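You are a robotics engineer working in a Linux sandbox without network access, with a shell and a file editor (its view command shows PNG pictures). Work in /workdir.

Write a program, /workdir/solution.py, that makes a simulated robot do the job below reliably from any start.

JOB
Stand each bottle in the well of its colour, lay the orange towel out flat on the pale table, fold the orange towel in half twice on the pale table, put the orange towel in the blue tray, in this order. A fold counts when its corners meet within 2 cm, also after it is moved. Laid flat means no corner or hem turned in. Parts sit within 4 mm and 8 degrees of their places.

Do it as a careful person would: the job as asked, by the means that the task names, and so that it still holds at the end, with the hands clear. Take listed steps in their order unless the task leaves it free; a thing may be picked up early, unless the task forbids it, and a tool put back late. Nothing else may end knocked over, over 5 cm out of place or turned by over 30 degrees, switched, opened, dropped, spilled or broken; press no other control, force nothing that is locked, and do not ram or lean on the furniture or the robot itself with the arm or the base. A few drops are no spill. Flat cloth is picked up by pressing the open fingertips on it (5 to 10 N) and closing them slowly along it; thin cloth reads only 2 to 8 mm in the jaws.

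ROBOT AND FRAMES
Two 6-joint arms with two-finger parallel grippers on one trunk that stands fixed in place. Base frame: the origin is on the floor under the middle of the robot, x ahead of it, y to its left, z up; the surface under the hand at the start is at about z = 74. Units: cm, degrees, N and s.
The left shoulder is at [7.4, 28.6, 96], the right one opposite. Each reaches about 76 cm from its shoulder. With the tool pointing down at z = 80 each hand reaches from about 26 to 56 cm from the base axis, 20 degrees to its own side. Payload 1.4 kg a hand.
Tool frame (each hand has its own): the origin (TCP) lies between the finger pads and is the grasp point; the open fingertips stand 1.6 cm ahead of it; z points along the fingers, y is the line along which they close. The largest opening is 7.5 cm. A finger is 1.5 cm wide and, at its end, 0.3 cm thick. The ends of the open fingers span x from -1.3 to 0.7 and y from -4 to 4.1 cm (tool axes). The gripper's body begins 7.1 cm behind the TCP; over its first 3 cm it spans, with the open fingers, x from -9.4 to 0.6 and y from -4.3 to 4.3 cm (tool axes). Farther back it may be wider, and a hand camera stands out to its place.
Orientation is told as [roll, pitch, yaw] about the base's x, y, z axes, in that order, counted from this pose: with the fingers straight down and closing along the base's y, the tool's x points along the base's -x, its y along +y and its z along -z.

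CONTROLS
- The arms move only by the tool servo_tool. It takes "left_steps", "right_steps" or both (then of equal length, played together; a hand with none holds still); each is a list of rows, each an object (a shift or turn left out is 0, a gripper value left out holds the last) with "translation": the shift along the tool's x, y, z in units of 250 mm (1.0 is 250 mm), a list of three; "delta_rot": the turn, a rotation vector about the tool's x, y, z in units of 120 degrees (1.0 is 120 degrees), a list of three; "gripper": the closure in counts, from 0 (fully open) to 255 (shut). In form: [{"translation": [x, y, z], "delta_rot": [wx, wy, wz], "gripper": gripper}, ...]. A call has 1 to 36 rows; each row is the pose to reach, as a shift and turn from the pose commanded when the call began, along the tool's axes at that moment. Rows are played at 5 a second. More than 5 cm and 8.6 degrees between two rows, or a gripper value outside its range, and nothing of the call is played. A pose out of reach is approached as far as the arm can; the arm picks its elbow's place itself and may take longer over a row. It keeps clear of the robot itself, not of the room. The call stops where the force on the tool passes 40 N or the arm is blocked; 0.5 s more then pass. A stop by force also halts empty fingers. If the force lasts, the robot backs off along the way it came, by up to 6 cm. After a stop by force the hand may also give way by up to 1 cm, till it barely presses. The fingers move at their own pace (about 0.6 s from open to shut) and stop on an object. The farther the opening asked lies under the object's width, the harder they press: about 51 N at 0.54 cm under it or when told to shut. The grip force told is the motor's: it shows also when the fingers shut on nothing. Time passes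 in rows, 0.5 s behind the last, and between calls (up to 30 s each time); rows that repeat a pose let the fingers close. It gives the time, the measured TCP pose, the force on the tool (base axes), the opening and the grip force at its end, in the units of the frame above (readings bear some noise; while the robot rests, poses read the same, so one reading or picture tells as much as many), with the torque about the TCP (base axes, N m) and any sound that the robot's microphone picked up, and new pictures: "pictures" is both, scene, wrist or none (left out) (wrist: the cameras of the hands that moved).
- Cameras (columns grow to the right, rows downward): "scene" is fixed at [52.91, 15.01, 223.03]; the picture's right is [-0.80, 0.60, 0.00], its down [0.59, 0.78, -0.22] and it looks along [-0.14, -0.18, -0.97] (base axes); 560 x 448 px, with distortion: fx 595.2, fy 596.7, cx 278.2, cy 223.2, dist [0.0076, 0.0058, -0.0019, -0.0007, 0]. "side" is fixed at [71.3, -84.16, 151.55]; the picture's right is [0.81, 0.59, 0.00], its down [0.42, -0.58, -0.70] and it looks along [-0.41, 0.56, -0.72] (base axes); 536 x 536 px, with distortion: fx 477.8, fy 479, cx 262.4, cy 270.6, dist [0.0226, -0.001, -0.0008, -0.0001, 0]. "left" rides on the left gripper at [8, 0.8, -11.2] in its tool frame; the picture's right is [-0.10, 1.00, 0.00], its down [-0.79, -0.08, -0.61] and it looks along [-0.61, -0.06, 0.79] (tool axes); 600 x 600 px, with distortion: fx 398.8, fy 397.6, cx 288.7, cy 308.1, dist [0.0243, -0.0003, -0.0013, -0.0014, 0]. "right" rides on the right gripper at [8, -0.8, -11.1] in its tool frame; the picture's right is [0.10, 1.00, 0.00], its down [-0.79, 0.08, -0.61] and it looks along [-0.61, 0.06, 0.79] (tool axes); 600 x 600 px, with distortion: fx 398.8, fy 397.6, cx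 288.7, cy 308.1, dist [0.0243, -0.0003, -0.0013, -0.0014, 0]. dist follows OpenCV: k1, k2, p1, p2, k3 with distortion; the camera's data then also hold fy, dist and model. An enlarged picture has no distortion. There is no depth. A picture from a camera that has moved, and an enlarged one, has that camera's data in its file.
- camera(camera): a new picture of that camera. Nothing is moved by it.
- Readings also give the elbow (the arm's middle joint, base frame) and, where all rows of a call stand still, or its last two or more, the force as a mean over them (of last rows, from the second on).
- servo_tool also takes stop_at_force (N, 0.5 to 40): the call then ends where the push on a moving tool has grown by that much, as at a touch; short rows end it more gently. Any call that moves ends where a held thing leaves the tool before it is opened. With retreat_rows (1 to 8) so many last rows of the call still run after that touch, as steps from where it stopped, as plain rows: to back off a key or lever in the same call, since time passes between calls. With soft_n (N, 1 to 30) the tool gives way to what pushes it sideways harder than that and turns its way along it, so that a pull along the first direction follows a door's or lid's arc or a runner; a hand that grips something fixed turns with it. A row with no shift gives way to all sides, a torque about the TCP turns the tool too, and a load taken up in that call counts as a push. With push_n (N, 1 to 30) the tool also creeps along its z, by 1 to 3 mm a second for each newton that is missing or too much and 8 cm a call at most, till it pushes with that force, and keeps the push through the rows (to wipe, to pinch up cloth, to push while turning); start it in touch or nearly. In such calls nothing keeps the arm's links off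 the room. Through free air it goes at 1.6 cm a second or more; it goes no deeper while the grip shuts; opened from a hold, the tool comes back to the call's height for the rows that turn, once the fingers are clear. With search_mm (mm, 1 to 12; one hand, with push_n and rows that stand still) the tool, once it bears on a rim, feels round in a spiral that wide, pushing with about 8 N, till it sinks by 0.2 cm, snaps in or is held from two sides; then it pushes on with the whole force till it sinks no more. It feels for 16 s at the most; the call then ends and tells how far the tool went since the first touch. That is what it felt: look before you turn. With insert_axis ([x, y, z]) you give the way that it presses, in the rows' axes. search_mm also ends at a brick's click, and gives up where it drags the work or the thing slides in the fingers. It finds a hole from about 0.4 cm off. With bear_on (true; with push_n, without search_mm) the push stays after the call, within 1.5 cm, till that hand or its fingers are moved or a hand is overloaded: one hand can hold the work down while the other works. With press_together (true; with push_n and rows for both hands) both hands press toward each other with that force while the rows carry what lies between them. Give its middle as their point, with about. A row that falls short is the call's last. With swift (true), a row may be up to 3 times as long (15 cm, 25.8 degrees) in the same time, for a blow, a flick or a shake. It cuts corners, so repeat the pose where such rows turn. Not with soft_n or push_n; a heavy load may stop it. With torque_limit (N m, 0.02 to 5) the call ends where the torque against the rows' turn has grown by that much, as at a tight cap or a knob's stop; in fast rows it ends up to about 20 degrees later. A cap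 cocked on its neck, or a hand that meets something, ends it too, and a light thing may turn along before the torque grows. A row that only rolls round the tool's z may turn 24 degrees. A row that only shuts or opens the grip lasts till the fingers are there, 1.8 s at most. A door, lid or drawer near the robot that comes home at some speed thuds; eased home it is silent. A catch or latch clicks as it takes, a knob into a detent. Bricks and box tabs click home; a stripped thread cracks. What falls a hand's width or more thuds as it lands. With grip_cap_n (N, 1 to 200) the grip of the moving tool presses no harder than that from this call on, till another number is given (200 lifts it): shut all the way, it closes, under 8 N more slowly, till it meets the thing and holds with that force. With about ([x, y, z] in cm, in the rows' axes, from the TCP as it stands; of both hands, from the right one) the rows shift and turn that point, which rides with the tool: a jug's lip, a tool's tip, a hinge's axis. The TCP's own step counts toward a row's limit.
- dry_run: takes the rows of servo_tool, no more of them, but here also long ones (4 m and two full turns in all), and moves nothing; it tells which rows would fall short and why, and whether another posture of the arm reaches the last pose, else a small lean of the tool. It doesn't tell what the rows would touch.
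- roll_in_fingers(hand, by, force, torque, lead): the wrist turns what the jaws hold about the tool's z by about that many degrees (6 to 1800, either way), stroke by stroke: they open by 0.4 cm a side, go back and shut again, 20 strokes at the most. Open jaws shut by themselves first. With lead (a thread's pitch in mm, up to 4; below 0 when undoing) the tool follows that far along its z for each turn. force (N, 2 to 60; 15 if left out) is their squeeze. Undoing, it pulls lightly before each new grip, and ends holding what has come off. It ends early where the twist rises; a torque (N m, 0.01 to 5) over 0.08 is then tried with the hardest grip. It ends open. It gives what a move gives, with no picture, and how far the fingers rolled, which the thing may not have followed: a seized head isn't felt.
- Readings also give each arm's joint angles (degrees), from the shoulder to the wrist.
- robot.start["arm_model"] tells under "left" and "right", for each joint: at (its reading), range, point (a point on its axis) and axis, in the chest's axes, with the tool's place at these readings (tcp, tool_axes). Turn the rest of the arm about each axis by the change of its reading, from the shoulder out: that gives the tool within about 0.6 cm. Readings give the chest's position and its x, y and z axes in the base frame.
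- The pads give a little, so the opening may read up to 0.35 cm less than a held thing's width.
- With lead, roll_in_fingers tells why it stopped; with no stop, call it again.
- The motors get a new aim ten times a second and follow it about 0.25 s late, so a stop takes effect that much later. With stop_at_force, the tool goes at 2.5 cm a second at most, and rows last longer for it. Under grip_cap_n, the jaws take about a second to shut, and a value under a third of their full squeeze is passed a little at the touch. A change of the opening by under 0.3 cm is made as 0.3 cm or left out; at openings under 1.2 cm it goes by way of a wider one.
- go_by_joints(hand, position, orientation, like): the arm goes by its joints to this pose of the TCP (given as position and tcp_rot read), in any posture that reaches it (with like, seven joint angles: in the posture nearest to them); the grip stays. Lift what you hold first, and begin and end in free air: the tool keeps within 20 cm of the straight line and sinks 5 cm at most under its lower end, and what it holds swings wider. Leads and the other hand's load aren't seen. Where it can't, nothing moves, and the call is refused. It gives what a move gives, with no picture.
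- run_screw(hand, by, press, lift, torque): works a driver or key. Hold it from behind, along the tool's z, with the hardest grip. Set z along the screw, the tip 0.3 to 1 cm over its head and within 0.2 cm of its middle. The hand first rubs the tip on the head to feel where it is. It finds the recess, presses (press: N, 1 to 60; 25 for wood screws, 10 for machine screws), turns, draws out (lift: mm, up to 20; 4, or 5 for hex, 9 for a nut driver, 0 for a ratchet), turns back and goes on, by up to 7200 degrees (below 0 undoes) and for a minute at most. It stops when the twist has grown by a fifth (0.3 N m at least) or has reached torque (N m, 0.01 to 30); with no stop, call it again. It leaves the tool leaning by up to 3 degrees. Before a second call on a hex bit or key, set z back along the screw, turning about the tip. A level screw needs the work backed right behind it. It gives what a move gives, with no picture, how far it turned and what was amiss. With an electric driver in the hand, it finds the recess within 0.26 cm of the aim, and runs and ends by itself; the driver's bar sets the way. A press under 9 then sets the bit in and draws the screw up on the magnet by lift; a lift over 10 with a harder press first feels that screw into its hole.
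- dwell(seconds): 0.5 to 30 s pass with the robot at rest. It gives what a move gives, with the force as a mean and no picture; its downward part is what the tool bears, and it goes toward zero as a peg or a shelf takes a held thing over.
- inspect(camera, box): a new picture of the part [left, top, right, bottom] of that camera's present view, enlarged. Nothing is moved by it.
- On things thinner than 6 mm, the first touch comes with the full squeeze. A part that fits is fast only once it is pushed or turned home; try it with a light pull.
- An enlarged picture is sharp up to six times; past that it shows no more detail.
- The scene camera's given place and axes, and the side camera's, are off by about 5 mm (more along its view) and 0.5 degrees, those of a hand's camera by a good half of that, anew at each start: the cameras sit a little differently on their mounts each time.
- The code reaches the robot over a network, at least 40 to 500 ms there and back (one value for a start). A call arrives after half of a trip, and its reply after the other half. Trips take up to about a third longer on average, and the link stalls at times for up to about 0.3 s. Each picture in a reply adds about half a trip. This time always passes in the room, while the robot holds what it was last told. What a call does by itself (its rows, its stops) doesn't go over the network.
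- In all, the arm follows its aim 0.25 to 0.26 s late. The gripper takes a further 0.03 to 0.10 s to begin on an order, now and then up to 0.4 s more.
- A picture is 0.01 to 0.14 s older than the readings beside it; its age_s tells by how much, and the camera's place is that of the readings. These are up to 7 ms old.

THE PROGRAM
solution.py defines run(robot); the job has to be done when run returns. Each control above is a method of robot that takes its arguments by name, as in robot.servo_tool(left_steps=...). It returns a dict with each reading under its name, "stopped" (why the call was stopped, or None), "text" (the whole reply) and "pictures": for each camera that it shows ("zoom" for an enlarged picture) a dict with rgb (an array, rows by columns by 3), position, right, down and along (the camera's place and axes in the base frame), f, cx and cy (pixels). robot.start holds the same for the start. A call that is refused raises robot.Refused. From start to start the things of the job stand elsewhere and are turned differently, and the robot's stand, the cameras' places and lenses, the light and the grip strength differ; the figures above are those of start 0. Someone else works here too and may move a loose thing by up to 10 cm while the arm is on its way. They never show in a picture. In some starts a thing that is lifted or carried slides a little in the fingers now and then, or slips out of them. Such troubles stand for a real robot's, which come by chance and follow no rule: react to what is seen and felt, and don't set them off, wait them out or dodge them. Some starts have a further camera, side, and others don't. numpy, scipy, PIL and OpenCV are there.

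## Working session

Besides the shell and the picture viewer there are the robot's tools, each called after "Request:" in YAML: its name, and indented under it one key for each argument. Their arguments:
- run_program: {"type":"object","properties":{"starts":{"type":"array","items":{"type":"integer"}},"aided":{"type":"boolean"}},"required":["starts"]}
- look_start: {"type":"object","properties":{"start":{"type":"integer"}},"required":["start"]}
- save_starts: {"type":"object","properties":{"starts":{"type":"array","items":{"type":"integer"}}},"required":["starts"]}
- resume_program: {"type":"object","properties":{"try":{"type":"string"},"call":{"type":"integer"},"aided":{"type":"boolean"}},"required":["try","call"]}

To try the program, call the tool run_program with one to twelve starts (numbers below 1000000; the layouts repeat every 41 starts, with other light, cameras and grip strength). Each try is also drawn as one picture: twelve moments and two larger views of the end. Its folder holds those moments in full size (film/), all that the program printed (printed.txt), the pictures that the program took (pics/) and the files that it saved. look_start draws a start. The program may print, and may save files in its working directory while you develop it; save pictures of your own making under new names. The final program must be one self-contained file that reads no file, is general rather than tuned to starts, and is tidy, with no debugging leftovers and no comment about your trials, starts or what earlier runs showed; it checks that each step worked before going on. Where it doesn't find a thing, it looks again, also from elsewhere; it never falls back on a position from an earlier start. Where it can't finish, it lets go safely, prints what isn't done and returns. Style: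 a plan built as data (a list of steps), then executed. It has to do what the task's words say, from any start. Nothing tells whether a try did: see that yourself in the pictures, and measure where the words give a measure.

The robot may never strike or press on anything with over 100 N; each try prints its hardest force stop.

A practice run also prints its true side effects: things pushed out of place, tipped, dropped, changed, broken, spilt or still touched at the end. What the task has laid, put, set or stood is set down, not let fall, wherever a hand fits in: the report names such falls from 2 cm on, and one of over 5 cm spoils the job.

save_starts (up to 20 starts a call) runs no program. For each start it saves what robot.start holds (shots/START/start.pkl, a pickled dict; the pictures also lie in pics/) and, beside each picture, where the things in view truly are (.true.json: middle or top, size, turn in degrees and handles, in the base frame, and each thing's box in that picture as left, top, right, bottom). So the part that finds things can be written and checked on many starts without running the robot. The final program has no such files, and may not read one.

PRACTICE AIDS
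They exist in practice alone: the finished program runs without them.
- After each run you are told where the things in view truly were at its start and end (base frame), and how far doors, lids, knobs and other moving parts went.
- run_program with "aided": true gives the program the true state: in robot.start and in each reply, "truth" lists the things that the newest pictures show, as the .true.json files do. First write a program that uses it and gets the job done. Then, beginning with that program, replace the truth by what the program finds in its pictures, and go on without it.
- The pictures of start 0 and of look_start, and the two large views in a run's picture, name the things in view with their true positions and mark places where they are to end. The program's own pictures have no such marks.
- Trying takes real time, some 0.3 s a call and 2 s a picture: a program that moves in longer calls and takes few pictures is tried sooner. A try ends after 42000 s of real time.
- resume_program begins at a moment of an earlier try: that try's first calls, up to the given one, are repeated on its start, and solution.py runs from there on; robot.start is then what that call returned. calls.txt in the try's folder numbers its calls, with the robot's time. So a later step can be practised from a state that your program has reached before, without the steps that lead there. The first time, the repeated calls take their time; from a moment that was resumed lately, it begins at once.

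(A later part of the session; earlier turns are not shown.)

```bash
cd /workdir && sed -n 110,470p src/p8_towel.py | grep -v '#dbg'
```

```text
def tray_is_at(room, place, tolerance):
    return norm(placed(room.tray, TRAY) - placed(place, TRAY)).max() < tolerance


def tray_aside(room, by):
    """The tray's frame if it stands so much to the right of where it was found."""
    home = room.tray_home or room.tray
    return shifted(home, -by * home.R[:, 1])


def spare_room(room, tray):
    """The room beside the flat towel if the tray stands there."""
    return plan_lane(room.obstacles(but=["tray"]) + [slab(tray, TRAY_SIZE, 0.5)])[0]


def has_room(room):
    return spare_room(room, room.tray) > 3.6


def make_room(rig, room):
    """Move the tray as far aside from its own place as the towel needs, over bare table only."""
    need = next((by for by in (0, 3, 4.5, 6, 7.5, 9) if spare_room(room, tray_aside(room, by)) > 4.3), 10)
    beyond = np.arange(3.0, need + 3.5)
    rows = placed(tray_aside(room, TRAY_SIZE[1] / 2), at_height(combinations(-beyond, range(-17, 18))[::-1].T, 0))
    view = view_of(rig, room, rows)
    free = wooden(view) | coloured(view, "pale blue")
    taken = (sample(free, view.pixel(rows)) < 0.5) & view.shows(rows, 2) & ~behind_arms(rig, rows)
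    by = np.min(beyond[taken.reshape(len(beyond), -1).mean(1) > 0.15] - 1.5, initial=need)
    move_tray(rig, room, tray_aside(room, by))


def confirm_towel(rig, room, hand, point):
    """Make sure, by the camera of a hovering hand, that the towel still lies as it did at this point."""
    view, loop = rig.hand_view(hand), room.towel.points
    inward = unit(np.cross(UP, np.roll(loop, -8, 0) - np.roll(loop, 8, 0)))
    near = norm((loop - point)[:, :2]) < 9
    bare = wooden(view) & (tint(view)[..., 0] < 0.24)
    cloth = coloured(view, "orange", 1.1) & (view.rgb[..., 0] > 110)
    for depth, wrong in ((2.5, bare), (-2.5, cloth)):
        probes = np.array([at_height(loop + depth * inward, z)[near] for z in (TABLE_Z, point[2])])
        seen = view.shows(probes).all(0)
        if np.sum(sample(wrong, view.pixel(probes)).min(0) > 0.5) > 0.3 * seen.sum() + 3:
            break_off(room, "towel", point)


def take_corners(rig, room, corners, pinches, then, freedom):
    """Pinch up all layers at two corners of the towel; gives the hands' poses, and the points that they pinned.

    After a miss, the jaws are tilted otherwise, and in the end less is asked of their reading.
    """
    tilt, thickness = (0, 3, 6, -3)[room.misses % 4], min(0.3 * (room.layers - 1), 0.6) / (1 + room.misses // 2)
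    pinches = {hand: pinch._replace(tilt=pinch.tilt + tilt) for hand, pinch in pinches.items()}
    cost, poses = plan_pinches(rig, pinches, room.obstacles(), freedom, then, play=3.3 * freedom)
    room.misses += 1
    if np.isinf(cost):
        raise Trouble("the towel's corners are out of reach")
    hover(rig, poses, room.obstacles(), pinches["left"].opening)
    for hand, corner in zip(HANDS, corners):
        confirm_towel(rig, room, hand, at_height(corner, pinches[hand].anchor[2] + 0.8))
    pinned = pinch_cloth(rig, pinches, poses, room.obstacles(), EMPTY_JAWS + thickness)
    room.misses = 0
    return poses, pinned


def corner_pairs(outline):
    """Pairs of a left and a right corner, the likeliest ends of a near, short edge first."""
    pairs = []
    for left, right in itertools.permutations(find_corners(outline), 2):
        line, apart = edge_between(left.point, right.point), norm(left.point - right.point)
        facing = abs(bearing(line.R[:, 0]))
        if facing < 100 and 9 < apart < 36:
            cloth = local(line, outline.points)[:, 0]
            doubt = (np.sqrt(min(left.flaw, 16)) + np.sqrt(min(right.flaw, 16))
                     + max(facing - 30, 0) / 10 + line.p[0] / 4 + min(-cloth.min(), cloth.max()) / 3
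                     + abs(apart - TOWEL_WIDTH) / (4 if apart < TOWEL_WIDTH else 2))
            pairs.append((doubt, left, right))
    return [pair[1:] for pair in sorted(pairs, key=itemgetter(0))]


def open_edge(outline):
    """The left and right end of a short edge that lies open toward the robot, if there is one."""
    if area_within(outline.points) < 0.5 * TOWEL_LENGTH * TOWEL_WIDTH:
        return None
    for left, right in corner_pairs(outline):
        facing = bearing(left.point - right.point) - 90
        if (abs(norm(left.point - right.point) - TOWEL_WIDTH + 0.8) < 1.8 and abs(facing) < 45
                and all(corner.flaw < 6 and abs(wrapped(bearing(corner.inward) - facing + 45 * side)) < 20
                        for corner, side in ((left, 1), (right, -1)))):
            return left.point, right.point
    return None


def tip_pinches(room, tip):
    """Pinches at a tip of the towel, and beside it in case it lies against something.

    With both fingertips on a folded towel, a pinch takes the top layer alone and so undoes the folds.
    """
    outline, depth, jaws = (room.top, 7.0, (5.4, 3.0)) if room.layers > 1 else (room.towel, 4.3, (6.2, 8.0))
    depth, height = depth + 0.5 * (room.misses % 3), 0.8 + room.layers * LAYER
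    for steps in (0, 10, -10, 20, -20):
        loop = np.roll(outline.points, -norm(outline.points - tip).argmin() - steps, 0)
        inward = unit(np.cross(UP, loop[10] - loop[-10]))
        yield Pinch(loop[0] + depth * inward + height * UP, bearing(inward), *jaws)


def take_tip(rig, room, lane, hands, tips):
    """Pinch up the first of these tips that is in reach; gives the hand and its yaw to the cloth."""
    for tip, hand in itertools.product(tips, hands):
        later = Pose(placed(lane, [15, 12 * HANDS[hand], 10]), lane.R @ turn("z", -18 * HANDS[hand]))
        for pinch in tip_pinches(room, tip):
            then = {hand: joined(later, inverted(frame(pinch.anchor, pinch.inward)))}
            # Only one way round leaves the wrist the turn that it needs to hang the towel up.
            cost, poses = plan_pinches(rig, {hand: pinch}, room.obstacles(), 12, then, [90 * HANDS[hand]])
            if np.isfinite(cost):
                if opposite(hand) not in holding(rig):
                    make_way(rig, opposite(hand), room.obstacles())
                hover(rig, poses, room.obstacles(), pinch.opening)
                room.misses += 1
                pinch_cloth(rig, {hand: pinch}, poses, room.obstacles())
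                room.tries["unfolding"] += int(room.gap < np.inf)
                room.misses, room.layers, room.laid, room.gap = 0, 1, None, np.inf
                return hand, yaw_to_cloth(pinch, poses[hand])
    raise Trouble("no tip of the towel is in reach")


def tips_near(outline, spot, spread):
    """The outline's tips, those first that are likeliest the corner which is looked for at a spot."""
    return [corner.point for corner in sorted(find_corners(outline), key=lambda corner: (
        norm(corner.point - spot) / spread + np.sqrt(min(corner.flaw, 25))))]


# The yaw of a hand to cloth that it caught from below, and that so leaves it on its camera's side.
CAUGHT = 180
HANG_HEIGHT = 67.0
# How long the towel hangs from a hand that holds it doubled, near a corner, and right at one.
HALF_DIAGONAL, ROUGH_DIAGONAL, TRUE_DIAGONAL = 37.0, 43.5, 47.5
# The places (back, down) from which a hand comes to catch the hanging towel's end.
CATCHING = [(9, 2.5), (6, 2.5), (3, 2.5), (-0.3, 2.5), (-0.3, 0)]


def hang(rig, room, lane, hand, yaw):
    """Let the towel hang from one hand alone, high over the lane."""
    other = opposite(hand)
    if rig.arms[other].opening < 3:
        rig.set_jaws([other], FULL_OPENING, rest=2)
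    raise_hands(rig, room.obstacles(), [other])
    make_way(rig, other, room.obstacles() + [hanging_room(rig, hand)])
    over = partial(station, {hand: yaw}, Pose(lane.p * [1, 0.55, 1], lane.R), 15)
    halfway = (rig.arms[hand].tip[2] - TABLE_Z + HANG_HEIGHT) / 2
    carry(rig, [over(halfway, 0, -110, 60, 45), over(HANG_HEIGHT, 0, -180, 40, 90)], room.obstacles(), speed=18)


def hanging_room(rig, hand):
    return Box(frame(rig.arms[hand].tip - 28 * UP, 0), 16 * UP, 9.0)


def level_poses(rig, hand, point, obstacles, places, lean, roll, dislike):
    """Nearly level poses that face a point from these places (back, down).

    dislike gives the cost of the bearing that they face.
    """
    yaw, more, twist = combinations(range(-140, 141, 10), (-20, -13, -6, 0, 6), (-30, -15, 0, 15, 30))
    R = attitude(yaw, lean + more) @ turn_by(np.outer(roll + twist, UP))
    poses = [Pose(point - back * heading(yaw) - down * UP, R) for back, down in places]
    motion = norm(inverse(hand, poses[0]) - inverse(hand, rig.arms[hand].aim))
    obstacles, other = obstacles + [PLATE_BERTH, ball(shoulder(hand), 8.5)], rig.arms[opposite(hand)].aim
    cost = dislike(yaw) + (more / 12) ** 2 + (twist / 25) ** 2 + (motion / 150) ** 2 + np.max(
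        [awkwardness(rig, hand, pose, obstacles, FULL_OPENING, other) for pose in poses], axis=0)
    if np.isinf(cost.min()):
        raise Trouble("the hanging towel's end is out of reach")
    return [chosen(pose, cost.argmin()) for pose in poses]


def find_lowest(rig, room, hand):
    """The lowest point of the hanging towel, as a hand's camera sees it from two sides at its level."""
    top, obstacles = rig.arms[opposite(hand)].tip, room.obstacles()
    lowest, sights, barred = top - 49 * UP, [], []

    def tried_already(yaw):
        return sum((np.maximum(45 - abs(wrapped(yaw - bearing(way))), 0) / 12) ** 2
                   for way in barred + [ray for _, ray in sights[-1:]])

    for _ in range(6):
        pose, = level_poses(rig, hand, lowest, obstacles, [(15, -4)], 72, 0, tried_already)
        try:
            approach(rig, {hand: pose}, obstacles + [hanging_room(rig, opposite(hand))],
                     opening=FULL_OPENING, rest=1)
        except Trouble:
            barred.append(pose.R[:, 2])
            continue
        sight = sight_lowest(rig.hand_view(hand))
        if not sight:
            lowest = top + 0.75 * (lowest - top)
        elif abs(sight[1][2]) > 0.22:
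            lowest = lowest + 0.7 * (crossing([sight], lowest)[0] - lowest)
        else:
            sights = sights[-1:] + [sight]
            lowest, miss = crossing(sights, lowest)
            if sights[0][1] @ sight[1] < 0.95 and miss < 1.3 and norm((lowest - top)[:2]) < 16:
                return lowest
        lowest = top + np.clip(lowest - top, [-10, -10, -55], [10, 10, -22])
    raise Trouble("the hanging towel's end cannot be made out")


def catch_lowest(rig, room, hand):
    """Take the lowest point of the hanging towel, which is always a corner.

    The hand comes from its own side, so that the towel does not wind round its arm later, and
    with its camera up, so that its slanting fingers reach no cloth higher up.
    """
    top, obstacles = rig.arms[opposite(hand)].tip, room.obstacles()
    for attempt in range(3):
        goal = find_lowest(rig, room, hand) + (1.9 + 0.7 * attempt) * UP
        start, *way = level_poses(rig, hand, goal, obstacles, CATCHING, 80, 180,
                                  lambda yaw: heading(yaw) @ (goal - top) / 4 + 3 * (HANDS[hand] * yaw > -45))
        approach(rig, {hand: start}, obstacles + [hanging_room(rig, opposite(hand))])
        rig.go(hand, *way, speed=14)
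        rig.set_jaws([hand], 0.0)
        for _ in range(3):
            rig.call("dwell", seconds=0.8)
            if rig.arms[hand].opening < 1:
                break
        if hand in holding(rig):
            return
        rig.go(hand, start, opening=FULL_OPENING)
    raise Trouble(f"the {hand} hand missed the hanging towel's end")


def tip_over(rig, room, lane, yaws, high):
    """Turn the towel that hangs from the high hand end over end, with the other hand at its foot."""
    length = 0.92 * hand_span(rig)
    span = max(0.54 * length, 19)
    top, drop = HANG_HEIGHT - 5, np.sqrt(max(length ** 2 - span ** 2, 0))
    first, last = (station(yaws, shifted(lane, HANDS[hand] * (6 - span / 2) * lane.R[:, 1]), 15,
                           paired(hand, top, top - drop), span, paired(hand, -140, -60), 60,
                           paired(hand, 70, 30)) for hand in (high, opposite(high)))
    level = station(yaws, lane, 13, top - drop / 2, max(length, span), -90, 60, 30)
    carry(rig, [first, level, last], room.obstacles(), speed=18)


# Speed, rest and places (ahead, height) that lay a hanging towel away from the robot. Its free end
# has to touch down slowly and at a flat angle, or the hem gets tucked under.
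LAYING_AWAY = [(12, 4, [(1.5, 45.5)]), (6, 0, [(3, 44.5), (18, 37.5)]), (15, 0, [(26, 28), (33, 17), (37, 5)])]


def take_next_tip(rig, room, lane, hands, spot):
    """Let the first of these hands go, and pinch up the tip of the towel that lies near a spot."""
    let_go(rig, {hands[0]: lane.R[:, 0]}, room.obstacles())
    clear_view(rig, spot + circle(12), room.obstacles(), hands)
    room.towel = room.top = find_towel(rig.look_around(spot, 26), partial(behind_arms, rig))
    tips = [tip for tip in tips_near(room.towel, spot, 2.5) if norm(tip - spot) < 15]
    return take_tip(rig, room, lane, hands, tips[:2])


def trail_corner(rig, room, lane, hand):
    """Trail a caught corner out and pinch it from the table, so that the towel hangs open from it."""
    hang(rig, room, lane, hand, CAUGHT)
    carry(rig, [station({hand: CAUGHT}, lane, ahead, height, 12, -150, 60, lean) for ahead, height, lean
                in ((9, 42, 45), (8, 19, 40), (19, 12, 35), (30, 3, 25))], room.obstacles(), speed=17)
    spot = at_height(rig.arms[hand].tip, TABLE_Z) + 2 * lane.R[:, 0]
    return take_next_tip(rig, room, lane, [hand, opposite(hand)], spot)


def exchange_corner(rig, room, lane, yaws, hand):
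    """Lay a hand's end of the diagonal away, and take the corner beside the other end; gives its yaw."""
    pair = partial(paired, hand)
    for speed, rest, places in LAYING_AWAY:
        carry(rig, [station(yaws, lane, pair(ahead, 9), pair(height + 1, 9), 24, pair(-130, -50), 60, pair(45, 0))
                    for ahead, height in places], room.obstacles(), speed=speed, rest=rest)
    return take_next_tip(rig, room, lane, [hand], placed(lane, [8, 12 * HANDS[hand], 0]))[1]


def stretch(rig, room, lane, yaws):
    """Lift the towel and draw it taut between the hands; gives the span for that."""
    over, slack = partial(station, yaws, lane, 12), max(0.85 * hand_span(rig), 17)
    carry(rig, [over(24, slack, -SPLAY, 60), over(42, slack, -10, 60)], room.obstacles())
    carry(rig, [over(42, 52, -35, 60)], room.obstacles(), stop_at_force=7)
    return hand_span(rig) - 0.7


def take_short_edge(rig, room, lane):
    """Go from corner to corner of the crumpled towel, up to a short edge; gives the yaws and span.

    The hand that came second leads the next time, since its side of the towel hangs out best.
    """
    spot = placed(lane, [5, 12 * HANDS[room.lead], 0])
    tips, folded = tips_near(room.towel, spot, 9) + list(room.towel.points[::30]), room.layers > 1
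    if folded:
        tips = tips_near(room.top, placed(fit_sheet(room.towel).pose, [11, 14, 0]), 9) + list(room.top.points[::30])
    high, yaw = take_tip(rig, room, lane, [room.lead, opposite(room.lead)], tips)
    for _ in range(5):
        low = room.lead = opposite(high)
        yaws = {high: yaw, low: CAUGHT}
        hang(rig, room, lane, high, yaw)
        catch_lowest(rig, room, low)
        length = hand_span(rig)
        tip_over(rig, room, lane, yaws, high)
        if length < ROUGH_DIAGONAL:
            room.layers = 2 if folded and length < HALF_DIAGONAL else 1
            high, yaw = trail_corner(rig, room, lane, low)
            continue
        yaws[low] = exchange_corner(rig, room, lane, yaws, low)
        span = stretch(rig, room, lane, yaws)
        if 20.5 < span < 31.5:
            return yaws, span
        if length < TRUE_DIAGONAL:
            high, yaw = low, yaws[low]
    raise Trouble("no short edge of the towel came to hand")


def shake_out(rig, room, lane, yaws, span):
    """Lay the hanging towel away from the robot, so that its free end lies open."""
    for speed, rest, places in LAYING_AWAY:
        carry(rig, [station(yaws, lane, *place, span, 0, 60) for place in places], room.obstacles(),
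              speed=speed, rest=rest)
    let_go(rig, dict.fromkeys(yaws, -lane.R[:, 0]), room.obstacles())


def hand_span(rig):
    return norm(rig.arms["left"].tip - rig.arms["right"].tip)


def lift_edge(rig, room, lane, corners):
    """Lift the towel by the corners of its near edge; gives the hands' yaws, and their span when taut."""
    line, pinches, then = edge_between(*corners), {}, {}
    for (hand, side), corner in zip(HANDS.items(), corners):
        anchor = corner + line.R @ [3.5, -2.7 * side, LAYER]
        pinches[hand] = Pinch(anchor, bearing(line.R[:, 0]) - side * SPLAY, 5.8, 1.5)
        end = Pose(placed(lane, local(line, anchor) + 3 * UP), lane.R)
        then[hand] = joined(end, inverted(Pose(anchor, line.R)))
    poses, _ = take_corners(rig, room, corners, pinches, then, 6)
    yaws = {hand: yaw_to_cloth(pinches[hand], poses[hand]) for hand in HANDS}
    span = TOWEL_WIDTH + 0.8 - norm(corners[0] - corners[1]) + hand_span(rig)
    carry(rig, [station(yaws, line, 4, 9, span, -SPLAY, 30), station(yaws, line, 8, 28, span, -SPLAY / 2, 45)],
          room.obstacles(), speed=16)
    return yaws, span


def draw_out(rig, room, lane, yaws, span):
    """Set the hanging towel's free end down far away, and draw the rest back to the robot."""
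    over, obstacles = partial(station, yaws, lane), room.obstacles()
```

```bash
cd /workdir && sed -n 470,760p src/p8_towel.py | grep -v '#dbg'; grep -v '#dbg' src/p9_job.py
```

```text
    over, obstacles = partial(station, yaws, lane), room.obstacles()
    reach = next(ahead for ahead in np.arange(52, 0, -0.5) if all(
        norm((placed(lane, [ahead, side * span / 2, 0]) - shoulder(hand))[:2]) < HIGH_REACH
        for hand, side in HANDS.items()))
    carry(rig, [over(26, 47, span, 0, 60), over(reach, 45.5, span, 0, 60)], obstacles, speed=16, rest=4)
    carry(rig, [over(reach - back, height, span, 0, 60) for back, height in ((0, 43.3), (3, 41.3), (7, 38.5))],
          obstacles, speed=6)
    carry(rig, [over(reach - 19, 27, span, -10, 45), over(max(reach - 30, 14), 16, span, -20, 30),
                over(9.3, 7, span, -SPLAY, 20), over(3.4, 1.6, span, -SPLAY, 15)],
          obstacles + [PLATE_BERTH._replace(rounding=3.8)], speed=11)
    let_go(rig, {hand: -lane.R @ heading(-side * SPLAY) for hand, side in HANDS.items()},
           obstacles, (0.7, 1.8))


def flatten_towel(rig, room):
    """Hanging free opens one end of the towel, so it is laid out one way and then the other."""
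    lane, edge = plan_lane(room.obstacles())[1], room.layers == 1 and open_edge(room.towel)
    room.tries["edge"] += 1
    if edge and room.tries["edge"] == 2:
        slide_towel(rig, room, edge_between(*edge), 6, [(5, 11), (5, 9)])
        return
    if edge and room.tries["edge"] < 5:
        yaws, span = lift_edge(rig, room, lane, edge)
        lay_out = draw_out if room.laid is shake_out else shake_out
    else:
        yaws, span = take_short_edge(rig, room, lane)
        lay_out = shake_out
    room.laid, room.tries["edge"] = lay_out, 0
    lay_out(rig, room, lane, yaws, span)
    survey_towel(rig, room)


def lies_flat(room):
    sharp = [corner for corner in find_corners(room.towel) if corner.flaw < 8]
    return (len(sharp) == 4 and has_size(room, WHOLE_WIDTH, WHOLE_LENGTH, 1.5)
            and area_within(room.top.points) > 0.98 * area_within(room.towel.points))


# ---------------------------------------------------------------- folding and putting away

# Both folds go across the towel's length. A fold across the first one would leave the inner layers
# too long by the way round its crease, and so push their corners apart.
WHOLE_WIDTH, WHOLE_LENGTH = (27.8, 31.6), (43.5, 46.2)
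HALF_LENGTH, QUARTER_LENGTH = (20.0, 23.8), (8.8, 13.4)
# Carrying bows the folded towel, and rounds off its ends.
STRIP_WIDTH, STRIP_RAGGEDNESS = (25.8, 31.6), 3.2
FOLD_TOLERANCE = 2.0

# A fold lifts so many layers, with pinches (depth, opening, tilt) that are set in from the sides.
# The hands rise to the places (ahead, height) of lift, then follow arc to where the far edge is,
# and end short of it and to its left. They draw the edge between them taut by so much.
# A pinch that is thicker than the layers has rolled them up, and they unroll by a multiple of that:
# forward or back, as the hand leans.
Fold = namedtuple("Fold", "layers pinch inset lift arc short aside taut unroll")
FIRST_FOLD = Fold(1, (4.2, 6.2, 3.0), 2.7, [(0, 9), (-3.5, 21.5)],
                  [(-18, 16), (-9, 13.5), (-3, 6.5)], (0.65, 0.7), 0.0, 0.5, (0, 0))
SECOND_FOLD = Fold(2, (4.4, 6.7, 8.0), 2.7, [(1.5, 5), (4, 7)],
                   [(-6.5, 8), (-3.5, 6.5), (-1.5, 4.3)], (0.0, 0.3), 0.0, 0.3, (-1, 2.5))
END_PINCH = (5.6, 7.4, 15)
# How far the pinches at the ends may push the lowest layer's left and right corner inward.
END_PUSH = np.array([[0, 1.2], [0, 0.8]])
SHARES = np.linspace(0, 1, 7)


def plan_slide(rig, obstacles, frames, twist, spots):
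    """The cost and the hands' ways for sliding the towel through frames by two spots on it."""
    yaw, lean, later = combinations(range(-180, 180, 15), *[range(-36, 37, 12)] * 2)[..., None]
    R = attitude(yaw + SHARES * twist, lean + SHARES * (later - lean))
    ways = {hand: tip_pose(frames.p + frames.R @ spot, R) for hand, spot in zip(HANDS, spots)}
    return best_pair(ways, {
        hand: (np.hypot(lean, later)[:, 0] / 30) ** 2
        + awkwardness(rig, hand, way, obstacles, 6.0).max(1)
        + awkwardness(rig, hand, aloft(chosen(way, np.s_[:, 0])), obstacles, 6.0)
        for hand, way in ways.items()})


def slide_towel(rig, room, now, place, holds):
    """Press open fingers on the towel at one of these holds (ahead, aside), and slide it into the lane.

    If need be, it is turned only a part of the way.
    """
    obstacles, plans, height = room.obstacles(), [], max(room.layers, 2) * LAYER
    lane = plan_lane(obstacles)[1]
    path = np.outer(np.minimum(2 * SHARES, 1), placed(lane, [place, 0, 0]) - now.p)
    for part, (ahead, aside) in itertools.product((1, 0.5), holds):
        twist = part * wrapped(bearing(lane.R[:, 0]) - bearing(now.R[:, 0]))
        frames = Pose(now.p + path, turn("z", SHARES * twist) @ now.R)
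        plans.append(plan_slide(rig, obstacles, frames, twist, [[ahead, aside, height], [ahead, -aside, height]]))
        if plans[-1][0] < 4:
            break
    cost, ways = min(plans, key=itemgetter(0))
    if np.isinf(cost):
        raise Trouble("the towel cannot be slid from where it lies")
    hover(rig, {hand: chosen(way, 0) for hand, way in ways.items()}, obstacles, 6.0)
    rig.travel({hand: [chosen(way, 0)] for hand, way in ways.items()}, speed=8, loaded=True)
    rig.travel({hand: [chosen(way, k) for k in (0, 0, 0, *range(len(way.p)))]
                for hand, way in ways.items()}, speed=5, push_n=2)
    rig.move({hand: [shifted(arm.aim, 2.5 * UP)] for hand, arm in rig.arms.items()})
    survey_towel(rig, room)


def edge_pinches(fold, corners):
    """The pinches at the towel's near corners, and the motion that takes each to the fold's end."""
    near, (depth, opening, tilt), pinches, then = edge_between(*corners[:2]), fold.pinch, {}, {}
    for (hand, side), corner in zip(HANDS.items(), corners):
        anchor = corner + near.R @ [depth, -side * fold.inset, fold.layers * LAYER]
        pinches[hand] = Pinch(anchor, bearing(near.R[:, 0]), opening, tilt)
        end = Pose(anchor + near.R @ [8 + 13 / fold.layers, 0, 2], near.R @ turn("y", -10 - 10 * side))
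        then[hand] = joined(end, inverted(Pose(anchor, near.R)))
    return pinches, then


def taut_line(rig, poses, pinned, taut):
    """The line between two pinches, and a maker of stations at places (ahead, rise) over any line.

    The hands turn about the line between them only, or the cloth would go slack and ruck up.
    """
    held = edge_between(*(arm.tip for arm in rig.arms.values()))
    span = norm((pinned["left"] - pinned["right"])[:2]) + taut
    return held, lambda line, places: [
        ({hand: Pose(placed(line, [ahead, side * span / 2, rise]), line.R @ held.R.T @ poses[hand].R)
          for hand, side in HANDS.items()}, 5) for ahead, rise in places]


def fold_over(rig, room, fold):
    """Lay the towel's near edge on its far one."""
    sheet, obstacles, height = fit_sheet(room.towel), room.obstacles(), fold.layers * LAYER
    near, (pinches, then) = edge_between(*sheet.corners[:2]), edge_pinches(fold, sheet.corners)
    poses, pinned = take_corners(rig, room, sheet.corners, pinches, then, 1.5)
    shorts = fold.short + fold.unroll * np.clip([arm.opening - LAYER for arm in rig.arms.values()], -0.2, 0.35)
    held, arc = taut_line(rig, poses, pinned, fold.taut)
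    carry(rig, arc(held, fold.lift), obstacles, 0.03, speed=12)
    view = rig.look(placed(near, rectangle(30, 38) + [26 / fold.layers, 0, 0]))
    far = find_far_edge(find_towel(view, partial(behind_arms, rig), height), near, sheet.sides[2] + 0.3)
    end = edge_between(*(
        placed(far, (pinned[hand] - corner) @ near.R * [-1, 1, 0] + [-short, side * sheet.sides[0] / 2 + fold.aside, 0])
        for (hand, side), corner, short in zip(HANDS.items(), sheet.corners, shorts)))
    carry(rig, arc(end, fold.arc), obstacles, 0.03, speed=10)
    carry(rig, arc(end, [(0, 0.8 + 2 * height)]), obstacles, 0.03, speed=5)
    room.layers = 2 * fold.layers
    room.under = placed(far, np.outer([1, -1], [0, sheet.sides[2] / 2 + 0.15, 0]))
    let_go(rig, dict.fromkeys(HANDS, far.R[:, 0]), obstacles, (2.2, 3.3))
    survey_towel(rig, room)


def measure_fold(room):
    """Tell from a fresh fold's top layer, and from the far corners that it covered, how well they meet."""
    pose = fit_sheet(room.towel).pose
    top, widest = corner_reach(room.top.points, pose), corner_reach(room.towel.points, pose, 2.6)
    under, room.under = np.minimum(corner_reach(room.under, pose), widest), None
    covered = room.stack[:room.layers // 2]
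    room.stack = np.r_[covered - covered.max(0), [(top - under)[:2] - [-0.2, 0.15]]]
    room.gap = norm(room.stack[:, None] - room.stack).max()


def corners_meet(room):
    """Whether the last fold measured well, with a margin for carrying, and no layer has slid out since.

    Each time that the towel had to be unfolded again, a little more is let pass.
    """
    pose, limit = fit_sheet(room.towel).pose, FOLD_TOLERANCE + 0.1 * (room.tries["unfolding"] - 2)
    bared = norm(corner_reach(room.towel.points, pose, 2.6) - corner_reach(room.top.points, pose))
    return (room.gap < limit and bared.max() < limit + 0.4
            and norm(room.stack[1] - room.stack[0] + END_PUSH).max() < limit)


def lies_in_reach(rig, room, fold):
    """Whether the towel lies well for a fold; with each attempt, less is asked."""
    pinches, then = edge_pinches(fold, fit_sheet(room.towel).corners)
    room.tries[fold.layers] += 1
    return plan_pinches(rig, pinches, room.obstacles(), 1.5, then, play=5)[0] < 12 * room.tries[fold.layers]


def fold_towel(fold, rig, room):
    """Fold the towel, or first slide it to where the hands have the room for that."""
    if lies_in_reach(rig, room, fold):
        fold_over(rig, room, fold)
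    else:
        slide_towel(rig, room, fit_sheet(room.towel).pose, 23, [(ahead / fold.layers, 10) for ahead in (10, 7, 4)])


def has_size(room, across, ahead, ragged=2.4):
    """Whether the towel is a neat rectangle whose sides are within these bounds."""
    sheet = fit_sheet(room.towel)
    least, most = np.transpose(2 * [across, ahead])
    return sheet.ragged < ragged and np.all((least < sheet.sides) & (sheet.sides < most))


def is_halved(room):
    return has_size(room, WHOLE_WIDTH, HALF_LENGTH) and corners_meet(room)


def is_quartered(room):
    """Whether the towel is folded twice, and does not lie over the tray's rim."""
    return (any(has_size(room, *sides, STRIP_RAGGEDNESS)
                for sides in itertools.permutations([STRIP_WIDTH, QUARTER_LENGTH]))
            and corners_meet(room) and not 0.1 < room.in_tray() < 0.97)


def is_stowed(room):
    return room.in_tray() > 0.5 and is_quartered(room)


def before_towel(room, nearer, aside):
    """The tray's frame if it stands alongside the folded towel, between that and the robot."""
    near = edge_between(*fit_sheet(room.towel).corners[:2])
    return frame(placed(near, [-nearer, aside, 0]), bearing(near.R[:, 0]) - 90)


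def over_tray(tray):
    """The line in the tray on which the towel is laid: toward the far wall, well off the robot's plate."""
    return Pose(placed(tray, [0, 2.8, 0]), tray.R @ turn("z", 90))


def end_pinches(room, tray):
    """The folded towel's ends, the pinches there, and the motion that takes each into the tray."""
    sheet, (depth, *jaws) = fit_sheet(room.towel), END_PINCH
    ends = [edge_between(*sheet.corners[pair]) for pair in ([3, 0], [1, 2])]
    pinches = {hand: Pinch(placed(end, [depth, 0, 3.3 * LAYER]), bearing(end.R[:, 0]), *jaws)
               for hand, end in zip(HANDS, ends)}
    then = joined(shifted(over_tray(tray), 4 * UP), inverted(sheet.pose))
    return ends, pinches, dict.fromkeys(HANDS, then)


def cost_of_putting(rig, room, tray, margin):
    """How awkward it is to take the folded towel's ends if the tray stands there, give or take a margin."""
    _, pinches, then = end_pinches(room, tray)
    obstacles = room.obstacles(but=["tray"]) + [slab(tray, TRAY_SIZE + [2 * margin, 2 * margin, 0], 0.5, 0.8)]
    return plan_pinches(rig, pinches, obstacles, 2, then, play=6.6)[0]


def tray_is_near(rig, room):
    return (is_quartered(room) and tray_is_at(room, before_towel(room, 16, -2), 9)
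            and cost_of_putting(rig, room, room.tray, 0) < 14 * (1 + room.tries["ends"]))


def fetch_tray(rig, room):
    """Bring the tray to where both hands reach it, or first slide the towel to where that can be done."""
    goals = [before_towel(room, *place) for place in ((15, -2), (17.5, -2), (15.5, -6))]
    costs = [plan_tray_way(room, goal)[0] + cost_of_putting(rig, room, goal, 0.8) for goal in goals]
    room.tries["ends"] += 1
    if min(costs) < 14 * room.tries["ends"]:
        move_tray(rig, room, goals[np.argmin(costs)])
    elif not has_room(room):
        make_room(rig, room)
    else:
        slide_towel(rig, room, fit_sheet(room.towel).pose, 25 + 2 * (room.tries["ends"] % 3), [(0, 11), (-2, 9)])


def left_lying(view, end, side):
    """Whether a layer still lies on the table under a lifted end of the folded towel."""
    probes = placed(end, at_height(combinations(np.linspace(0.6, 1.8, 7), side * np.linspace(0.3, 3.3, 16)).T, 0.5))
    return np.mean(sample(coloured(view, "orange", 1.1), view.pixel(probes))) > 0.3


def put_in_tray(rig, room):
    """Carry the folded towel by all the layers of both ends; those of a loose end would slide apart."""
    (ends, pinches, then), misses = end_pinches(room, room.tray), room.misses
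    poses, pinned = take_corners(rig, room, [end.p for end in ends], pinches, then, 2)
    held, arc = taut_line(rig, poses, pinned, 0.6)
    obstacles = room.obstacles(but=["tray"]) + tray_walls(room.tray)
    line, missed = over_tray(room.tray), False
    if misses < 3:
        missed = any(left_lying(rig.hand_view(hand), end, side) for (hand, side), end in zip(HANDS.items(), ends))
    if missed:
        line, room.misses = held, misses + 1
        print("A layer of the towel was left lying; putting the others back.")
    else:
        carry(rig, arc(held, [(-1, 9), (-5, 10)]) + arc(line, [(2.5, 10)]), obstacles, 0.3, speed=9)
        carry(rig, arc(line, [(1.2, 6)]), obstacles, 0.3, speed=6)
    carry(rig, arc(line, [(0.3, 3.2), (0, 2.6)]), obstacles, 0.3, speed=6)
    let_go(rig, {hand: side * line.R[:, 1] for hand, side in HANDS.items()}, obstacles)
    survey_towel(rig, room)


# ---------------------------------------------------------------- the job

# act makes one attempt and looks at its outcome, and done judges that outcome. After a mishap,
# recover puts down what the hands hold and looks afresh. needs is the step whose outcome this one
# builds on, and after are steps that go before it but that it can do without. futile tells when
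# further attempts are of no use.
Step = namedtuple("Step", "name act done recover attempts needs after futile",
                  defaults=[None, (), lambda room: False])
FLATTENING_TIME = 2700


def recover_bottles(rig, room):
    if not holds_bottle(rig, room):
        room.held = None
        rig.set_jaws(HANDS, 3.9, grip_cap_n=200)
    survey_bench(rig, room)
    if room.held:
        park_bottle(rig, room)


def recover_towel(rig, room):
    """Lay down whatever cloth the hands still hold, and look at it afresh."""
    tips = {hand: rig.arms[hand].tip for hand in holding(rig)}
    top = max((tip[2] for tip in tips.values()), default=TABLE_Z)
    tips = {hand: tip for hand, tip in tips.items() if tip[2] > top - 12}
    with contextlib.suppress(Trouble):
        for hand in set(HANDS) - set(tips):
            rig.set_jaws([hand], 5.0, rest=2)
            raise_hands(rig, room.obstacles(), [hand])
            if top > TABLE_Z + 24:
                make_way(rig, hand, room.obstacles())
        if tips:
            way = placed(plan_lane(room.obstacles())[1], [30, 0, 0]) - np.mean(list(tips.values()), 0)
            way *= top > TABLE_Z + 24
            carry(rig, [({hand: Pose(at_height(tip + along * way, tip[2] + down * (TABLE_Z + 3.5 - tip[2])),
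                                     rig.arms[hand].aim.R) for hand, tip in tips.items()}, 40)
                        for along, down in ((0.7, 0.3), (1, 1))], room.obstacles(but=["tray"]), speed=12)
    rig.set_jaws(HANDS, 5.0)
    survey_towel(rig, room)


def empty_hands(rig, room):
    (recover_bottles if room.held else recover_towel)(rig, room)


def hands_are_clear(rig, room):
    return not room.held and all(arm.opening > 3 and arm.tip[2] > TRAVEL_Z - 3 for arm in rig.arms.values())


def build_plan(rig):
    """The steps of the job, in their order."""
    ready = Step("calibrate the arms and the cameras", calibrate, lambda room: room.calibrated,
                 lambda rig, room: raise_hands(rig, []), 3)
    bench = Step("find the bottles' holder", survey_bench, lambda room: room.holder,
                 recover_bottles, 3, ready)
    bottles = Step("stand each bottle in its well", seat_next_bottle, all_seated,
                   recover_bottles, 30, bench, futile=rest_is_lost)
    found = Step("find the towel and the tray", survey_towel, lambda room: room.towel and room.tray,
                 recover_towel, 3, bench)
    roomy = Step("make room for the towel", make_room, has_room, recover_towel, 8)
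    flat = Step("lay the towel out flat", flatten_towel, lies_flat, recover_towel, 30,
                found, [bottles, roomy], lambda room: rig.time > FLATTENING_TIME)
    halved = Step("fold the towel in half", partial(fold_towel, FIRST_FOLD), is_halved,
                  recover_towel, 16, flat, [bottles])
    quartered = Step("fold the towel in half again", partial(fold_towel, SECOND_FOLD), is_quartered,
                     recover_towel, 12, halved)
    fetched = Step("bring the tray up to the towel", fetch_tray, partial(tray_is_near, rig),
                   recover_towel, 16, quartered)
    stowed = Step("put the towel in the tray", put_in_tray, is_stowed, recover_towel, 12,
                  fetched, [bottles])
    tidy = Step("put the tray back", lambda rig, room: move_tray(rig, room, room.tray_home),
                lambda room: not room.tray_home or tray_is_at(room, room.tray_home, 2.5), recover_towel, 6)
    clear = Step("leave the hands empty and clear", empty_hands, partial(hands_are_clear, rig), empty_hands, 2)
    kept = Step("leave the towel in the tray with its corners within 2 cm", None,
                lambda room: is_stowed(room) and room.gap <= FOLD_TOLERANCE, None, 0)
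    return [ready, bench, bottles, found, flat, halved, quartered, stowed, tidy, clear, kept]


def attempt(rig, room, name, action):
    """Run an action; gives what went wrong, if anything did."""
    try:
        action(rig, room)
    except Exception as trouble:
        print(f"{name}: {trouble}")
        return str(trouble)
    return None


def carry_out(rig, room, step):
    """Attempt a step until it is done, making good the steps that go before it if need be."""
    while not step.done(room):
        spent = room.tries[step.name] >= step.attempts or step.futile(room)
        if spent or step.needs and not carry_out(rig, room, step.needs):
            return False
        for earlier in step.after:
            carry_out(rig, room, earlier)
        room.tries[step.name] += 1
        mishap, declined, rig.declined = attempt(rig, room, step.name, step.act), rig.declined, 0
        for _ in range(3):
            if not mishap or not attempt(rig, room, step.name, step.recover):
                break
        rig.declined = declined + 1 if mishap == OUT_OF_REACH else 0
    return True


def run(robot):
    rig, room, undone = Rig(robot), Room(), []
    for step in build_plan(rig):
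        if step.needs in undone or not carry_out(rig, room, step):
            undone.append(step)
    print("Not done: " + "; ".join(step.name for step in undone) if undone else "The job is done.")
```

```bash
cd /workdir && cat dev/off.py; cat dev/m1.py; ls runs | tail -20; ls runs/092* | head -30
```

```text
# offline rig for runs of the final build: calibrate from the saved pictures
import sys,json,glob,pickle,os; sys.path.insert(0,'/workdir/dev')
import sol; from sol import *
from PIL import Image
def load(run,n):
    f=glob.glob(f'/workdir/runs/{run}/pics/{int(n):03d}_*.png')[0]
    d=json.load(open(f[:-3]+'json')); d['rgb']=np.array(Image.open(f).convert('RGB')); d['name']=f[:-4].split('_')[-1]
    return d
class Off:
    def __init__(s,run):
        s.run=run; R=type('R',(),{})(); R.start=pickle.load(open('/workdir/shots/%s/start.pkl'%run.split('start')[1],'rb'))
        s.rig=rig=Rig(R)
        s.names=sorted((int(os.path.basename(f).split('_')[0]),f[:-4].split('_')[-1]) for f in glob.glob(f'/workdir/runs/{run}/pics/*.png'))[4:]
        q=[n for n,_ in s.names[:4]]
        rig.look_around=lambda *a:s.view(q.pop(0))
        chart=chart_table(rig);sight={h:[] for h in HANDS};col={h:[] for h in HANDS};change=np.zeros(4)
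        for n,h in s.names[4:]:
            if h not in HANDS: break
            v=s.view(n);v.pose=recharted(v.pose,-change);seen=locate_camera(chart,v)
            if seen is not None: sight[h].append((rig.arms[h].read,seen));col[h].append(wood_grain(v,45)[2])
            if h=='right': change=fit_errors(rig,sight)
        rig.scene.pose=recharted(rig.scene.pose,change)
        for h in HANDS: rig.balance[h]=WOOD/np.median(col[h],axis=0)
    def view(s,n):
        d=load(s.run,n);v=View.of(d);rig=s.rig
        if d['name'] in HANDS:
            a=rig.arms[d['name']];R=v.pose.R@a.mount.R.T;a.read=Pose(v.pose.p-R@a.mount.p,R)
            v.pose,v.balance=a.camera_pose(a.read,a.errors),rig.balance[a.hand]
        else: v.pose,v.balance=rig.scene.pose,rig.balance['scene']
        return v
nothing=lambda p:np.zeros(p.shape[:-1],bool)
# m1.py cols width run:name,name ... : montage of saved pics
import sys,cv2,numpy as np,glob
k,w=int(sys.argv[1]),int(sys.argv[2]);ims=[]
for a in sys.argv[3:]:
    run,ns=a.split(':')
    for n in ns.split(','):
        f=glob.glob(f'/workdir/runs/{run}/pics/{int(n):03d}_*.png')[0]
        im=cv2.imread(f);s=w/max(im.shape[:2]);im=cv2.resize(im,None,fx=s,fy=s,interpolation=cv2.INTER_AREA)
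        o=np.zeros((w,w,3),np.uint8);o[:im.shape[0],:im.shape[1]]=im[:w,:w]
        ims.append(cv2.putText(o,run[-3:]+':'+f.split('/')[-1][:-4],(5,20),0,0.6,(0,255,0),2))
while len(ims)%k: ims.append(0*ims[0])
cv2.imwrite('/workdir/viz/a.jpg',np.vstack([np.hstack(ims[i:i+k]) for i in range(0,len(ims),k)]),[1,90])
091_start109
091_start110
091_start111
091_start123
091_start124
091_start125
091_start126
091_start127
092_start128
092_start30
092_start31
092_start32
092_start33
092_start34
092_start35
092_start36
092_start37
092_start38
092_start39
092_start40
runs/092_start128:
calls.txt
film
film.png
pics
printed.txt
solution.py

runs/092_start30:
calls.txt
film
film.png
pics
printed.txt
solution.py

runs/092_start31:
calls.txt
film
film.png
pics
printed.txt
solution.py

runs/092_start32:
calls.txt
film
film.png
pics
printed.txt
```

```bash
cd /workdir && python3 dev/build.py all >/dev/null; cp final_092.py solution.py; ls runs/092_start39/pics/*.png | xargs -n1 basename | tr '\n' ' '; echo; cat runs/092_start39/printed.txt; head -c 600 runs/092_start39/calls.txt; echo; sed -n 1,330p src/p1_base.py | grep -v '#dbg' | sed -n 200,330p
```

```text
000_left.png 000_right.png 000_scene.png 000_side.png 003_zoom.png 004_zoom.png 005_zoom.png 006_zoom.png 009_left.png 010_right.png 013_left.png 014_right.png 016_left.png 017_right.png 020_left.png 021_right.png 024_left.png 025_right.png 027_scene.png 028_zoom.png 029_zoom.png 032_left.png 038_left.png 040_left.png 050_left.png 052_left.png 059_left.png 061_left.png 073_left.png 075_left.png 092_left.png 107_left.png 113_left.png 115_left.png 125_left.png 130_right.png 147_left.png 154_scene.png 155_zoom.png 156_zoom.png 158_left.png 174_left.png 188_left.png 194_left.png 196_left.png 204_left.png 207_left.png 222_left.png 237_left.png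 243_left.png 245_left.png 253_left.png 255_zoom.png 256_zoom.png 257_scene.png 258_zoom.png 268_left.png 270_left.png 284_zoom.png 301_scene.png 302_zoom.png 305_left.png 306_right.png 320_scene.png 321_zoom.png 324_left.png 325_right.png 331_zoom.png 339_scene.png 340_zoom.png 348_right.png 350_right.png 366_zoom.png 374_left.png 376_left.png 390_zoom.png 407_scene.png 408_zoom.png 411_left.png 412_right.png 426_scene.png 427_zoom.png 430_left.png 431_right.png 437_zoom.png 444_scene.png 445_zoom.png 453_right.png 455_right.png 457_right.png 472_zoom.png 481_left.png 483_left.png 496_zoom.png 509_right.png 511_right.png 513_right.png 515_right.png 523_right.png 525_right.png 527_right.png 529_right.png 536_scene.png 537_zoom.png 546_left.png 548_left.png 550_left.png 552_left.png 566_zoom.png 575_right.png 577_right.png 591_zoom.png 607_scene.png 608_zoom.png 611_left.png 612_right.png 625_scene.png 626_zoom.png 629_left.png 630_right.png 636_zoom.png 643_scene.png 644_zoom.png 654_left.png 656_left.png 658_left.png 672_zoom.png 681_right.png 683_right.png 696_scene.png 697_zoom.png 705_left.png 707_left.png 720_zoom.png 726_scene.png 727_zoom.png 735_right.png 741_right.png 754_zoom.png 770_scene.png 771_zoom.png 774_left.png 775_right.png 788_scene.png 789_zoom.png 792_left.png 793_right.png 806_scene.png 807_zoom.png 810_left.png 811_right.png 824_scene.png 825_zoom.png 834_scene.png 835_zoom.png 843_scene.png 844_zoom.png 853_scene.png 854_zoom.png 862_scene.png 863_zoom.png 866_left.png 867_right.png 873_zoom.png 880_scene.png 881_zoom.png 884_left.png 885_right.png 891_zoom.png 898_scene.png 899_zoom.png 902_scene.png 910_scene.png 911_zoom.png 914_left.png 915_right.png 920_left.png 921_right.png 929_scene.png 930_zoom.png 933_scene.png 941_scene.png 942_zoom.png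 
stand each bottle in its well: stopped in row 3 (left hand): the held thing left the tool; the commanded pose is now the measured one
lay the towel out flat: the hanging towel's end is out of reach
lay the towel out flat: stopped in row 23 (left hand): the arm was blocked; the commanded pose is now the measured one
lay the towel out flat: no tip of the towel is in reach
fold the towel in half: out of reach
fold the towel in half: out of reach
The job is done.
1 0.9 s servo_tool
2 4.0 s servo_tool
3 4.2 s inspect
4 4.5 s inspect
5 4.8 s inspect
6 5.1 s inspect
7 8.6 s servo_tool
8 8.7 s camera
9 9.2 s camera
10 12.0 s servo_tool
11 12.2 s camera
12 12.7 s camera
13 16.7 s servo_tool
14 16.9 s camera
15 17.4 s camera
16 21.3 s servo_tool
17 21.5 s camera
18 22.0 s camera
19 24.7 s servo_tool
20 24.9 s camera
21 25.5 s camera
22 29.2 s servo_tool
23 29.4 s camera
24 29.9 s inspect
25 30.5 s inspect
26 34.5 s servo_tool
27 34.6 s camera
28 36.4 s servo_tool
29 38.5 s servo_tool
30 39.8 s servo_tool
31 41.8 s servo_tool
32 42.0 s camera
33 43.6 s servo_
class Arm:
    """One arm: converts between true poses and those that its motors read and are told."""

    def __init__(self, hand, reading):
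        self.hand = hand
        self.errors, self.joints = USUAL_ERRORS, None
        self.take(reading)
        self.told = self.read
        view = View.of(reading["pictures"][hand])
        self.mount = Pose(local(self.read, view.pose.p), self.read.R.T @ view.pose.R)
        self.camera = View(view.rgb, view.K, self.mount)

    def take(self, reading):
        self.read = Pose(np.array(reading[self.hand + "_position"], float),
                         turn("xyz", reading[self.hand + "_tcp_rot"]) @ FINGERS_DOWN)
        self.joints = reading.get(self.hand + "_joint angles", self.joints)
        self.opening = reading[self.hand + "_grip_width"]
        self.force = np.array(reading[self.hand + "_force"], float)

    def truly(self, pose, errors=None):
        q = inverse(self.hand, pose)
        return forward(self.hand, q + joint_errors(q, self.errors if errors is None else errors))

    def joints_for(self, pose):
        q = inverse(self.hand, pose)
        return q - joint_errors(q, self.errors)

    def slack(self, pose):
        return joint_slack(self.joints_for(pose))

    def command(self, pose):
        """The pose to tell the motors so that the tool truly comes to this one, or nearest."""
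        q = self.joints_for(pose)
        bend = max(0, SAFE_ELBOW - q[2], (q[3] - q[2] - WRIST_OVER_ELBOW) / 1.5)
        q[1:4] += [-bend / 2, bend, -bend / 2]
        return forward(self.hand, np.clip(q, *(JOINT_RANGE + [0.3, -0.3]).T))

    def camera_pose(self, read, errors):
        tool = self.truly(read, errors)
        return Pose(tool.p + tool.R @ (self.mount.p + errors[10:13]),
                    tool.R @ turn_by(errors[13:16]) @ self.mount.R)

    @property
    def pose(self):
        return self.truly(self.read)

    @property
    def aim(self):
        return self.truly(self.told)

    @property
    def tip(self):
        return placed(self.pose, FINGERTIP)

    def between(self, a, b, fractions):
        """Poses on the way from a to b: straight where the joints allow it."""
        t = np.asarray(fractions)[:, None]
        line = a.p + t * (b.p - a.p)
        straight = Pose(line, a.R @ turn_by(t * turn_vector(a.R.T @ b.R)))
        qa, qb = inverse(self.hand, a), inverse(self.hand, b)
        swung = forward(self.hand, qa + t * (qb - qa))
        least = min(0.2, joint_slack(qa), joint_slack(qb)) - 0.1
        for way in (straight, Pose(line, swung.R)):
            if joint_slack(inverse(self.hand, way)).min() >= least:
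                return way
        return swung


# ---------------------------------------------------------------- pictures

class Grid:
    """A level raster: its rows run along x and its columns along y."""

    def __init__(self, low, high, step):
        self.low, self.step = np.array(low[:2], float), step
        self.shape = tuple(np.ceil((np.array(high[:2]) - self.low) / step).astype(int))

    @classmethod
    def around(cls, centre, radius, step):
        return cls(np.asarray(centre) - radius, np.asarray(centre) + radius, step)

    def point(self, cells, z=TABLE_Z):
        return at_height(self.low + self.step * np.asarray(cells, float), z)

    def points(self, z=TABLE_Z):
        return self.point(np.moveaxis(np.indices(self.shape), 0, -1), z)

    def corners(self, z=TABLE_Z):
        return self.point(np.array([[0, 0], [0, 1], [1, 1], [1, 0]]) * self.shape, z)

    def pixel(self, points):
        return ((np.asarray(points)[..., :2] - self.low) / self.step)[..., ::-1]


class View:
    """A picture freed of distortion, with the pose of its camera."""

    def __init__(self, rgb, K, pose):
        self.rgb, self.K, self.pose = rgb, K, pose
        self.balance = np.ones(3)

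    @classmethod
    def of(cls, picture):
        K = np.array([[picture["f"], 0, picture["cx"]],
                      [0, picture.get("fy", picture["f"]), picture["cy"]], [0, 0, 1]], float)
        rgb = np.ascontiguousarray(picture["rgb"], np.uint8)
        if picture.get("dist") is not None:
            rgb = cv2.undistort(rgb, K, np.array(picture["dist"], float))
        axes = np.array([picture[k] for k in ("right", "down", "along")], float).T
        return cls(rgb, K, Pose(np.array(picture["position"], float), axes))

    def pixel(self, points):
        seen = local(self.pose, np.asarray(points, float)) @ self.K.T
        return seen[..., :2] / np.maximum(seen[..., 2:], 1e-3)

    def ray(self, pixels):
        return at_height(pixels, 1) @ np.linalg.inv(self.K).T @ self.pose.R.T

    def point(self, pixels, z):
        ray = self.ray(pixels)
        return self.pose.p + ray * (z - self.pose.p[2]) / np.minimum(ray[..., 2:], -1e-3)

    def table_points(self):
        return self.point(np.indices(self.rgb.shape[1::-1]).T, TABLE_Z)

    def shows(self, points, border=0):
        px = self.pixel(points)
        return np.all((px >= border) & (px < np.array(self.rgb.shape[1::-1]) - 1 - border), -1)

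    def from_above(self, image, grid, z=TABLE_Z):
        """The image, as it falls on a grid at height z."""
```

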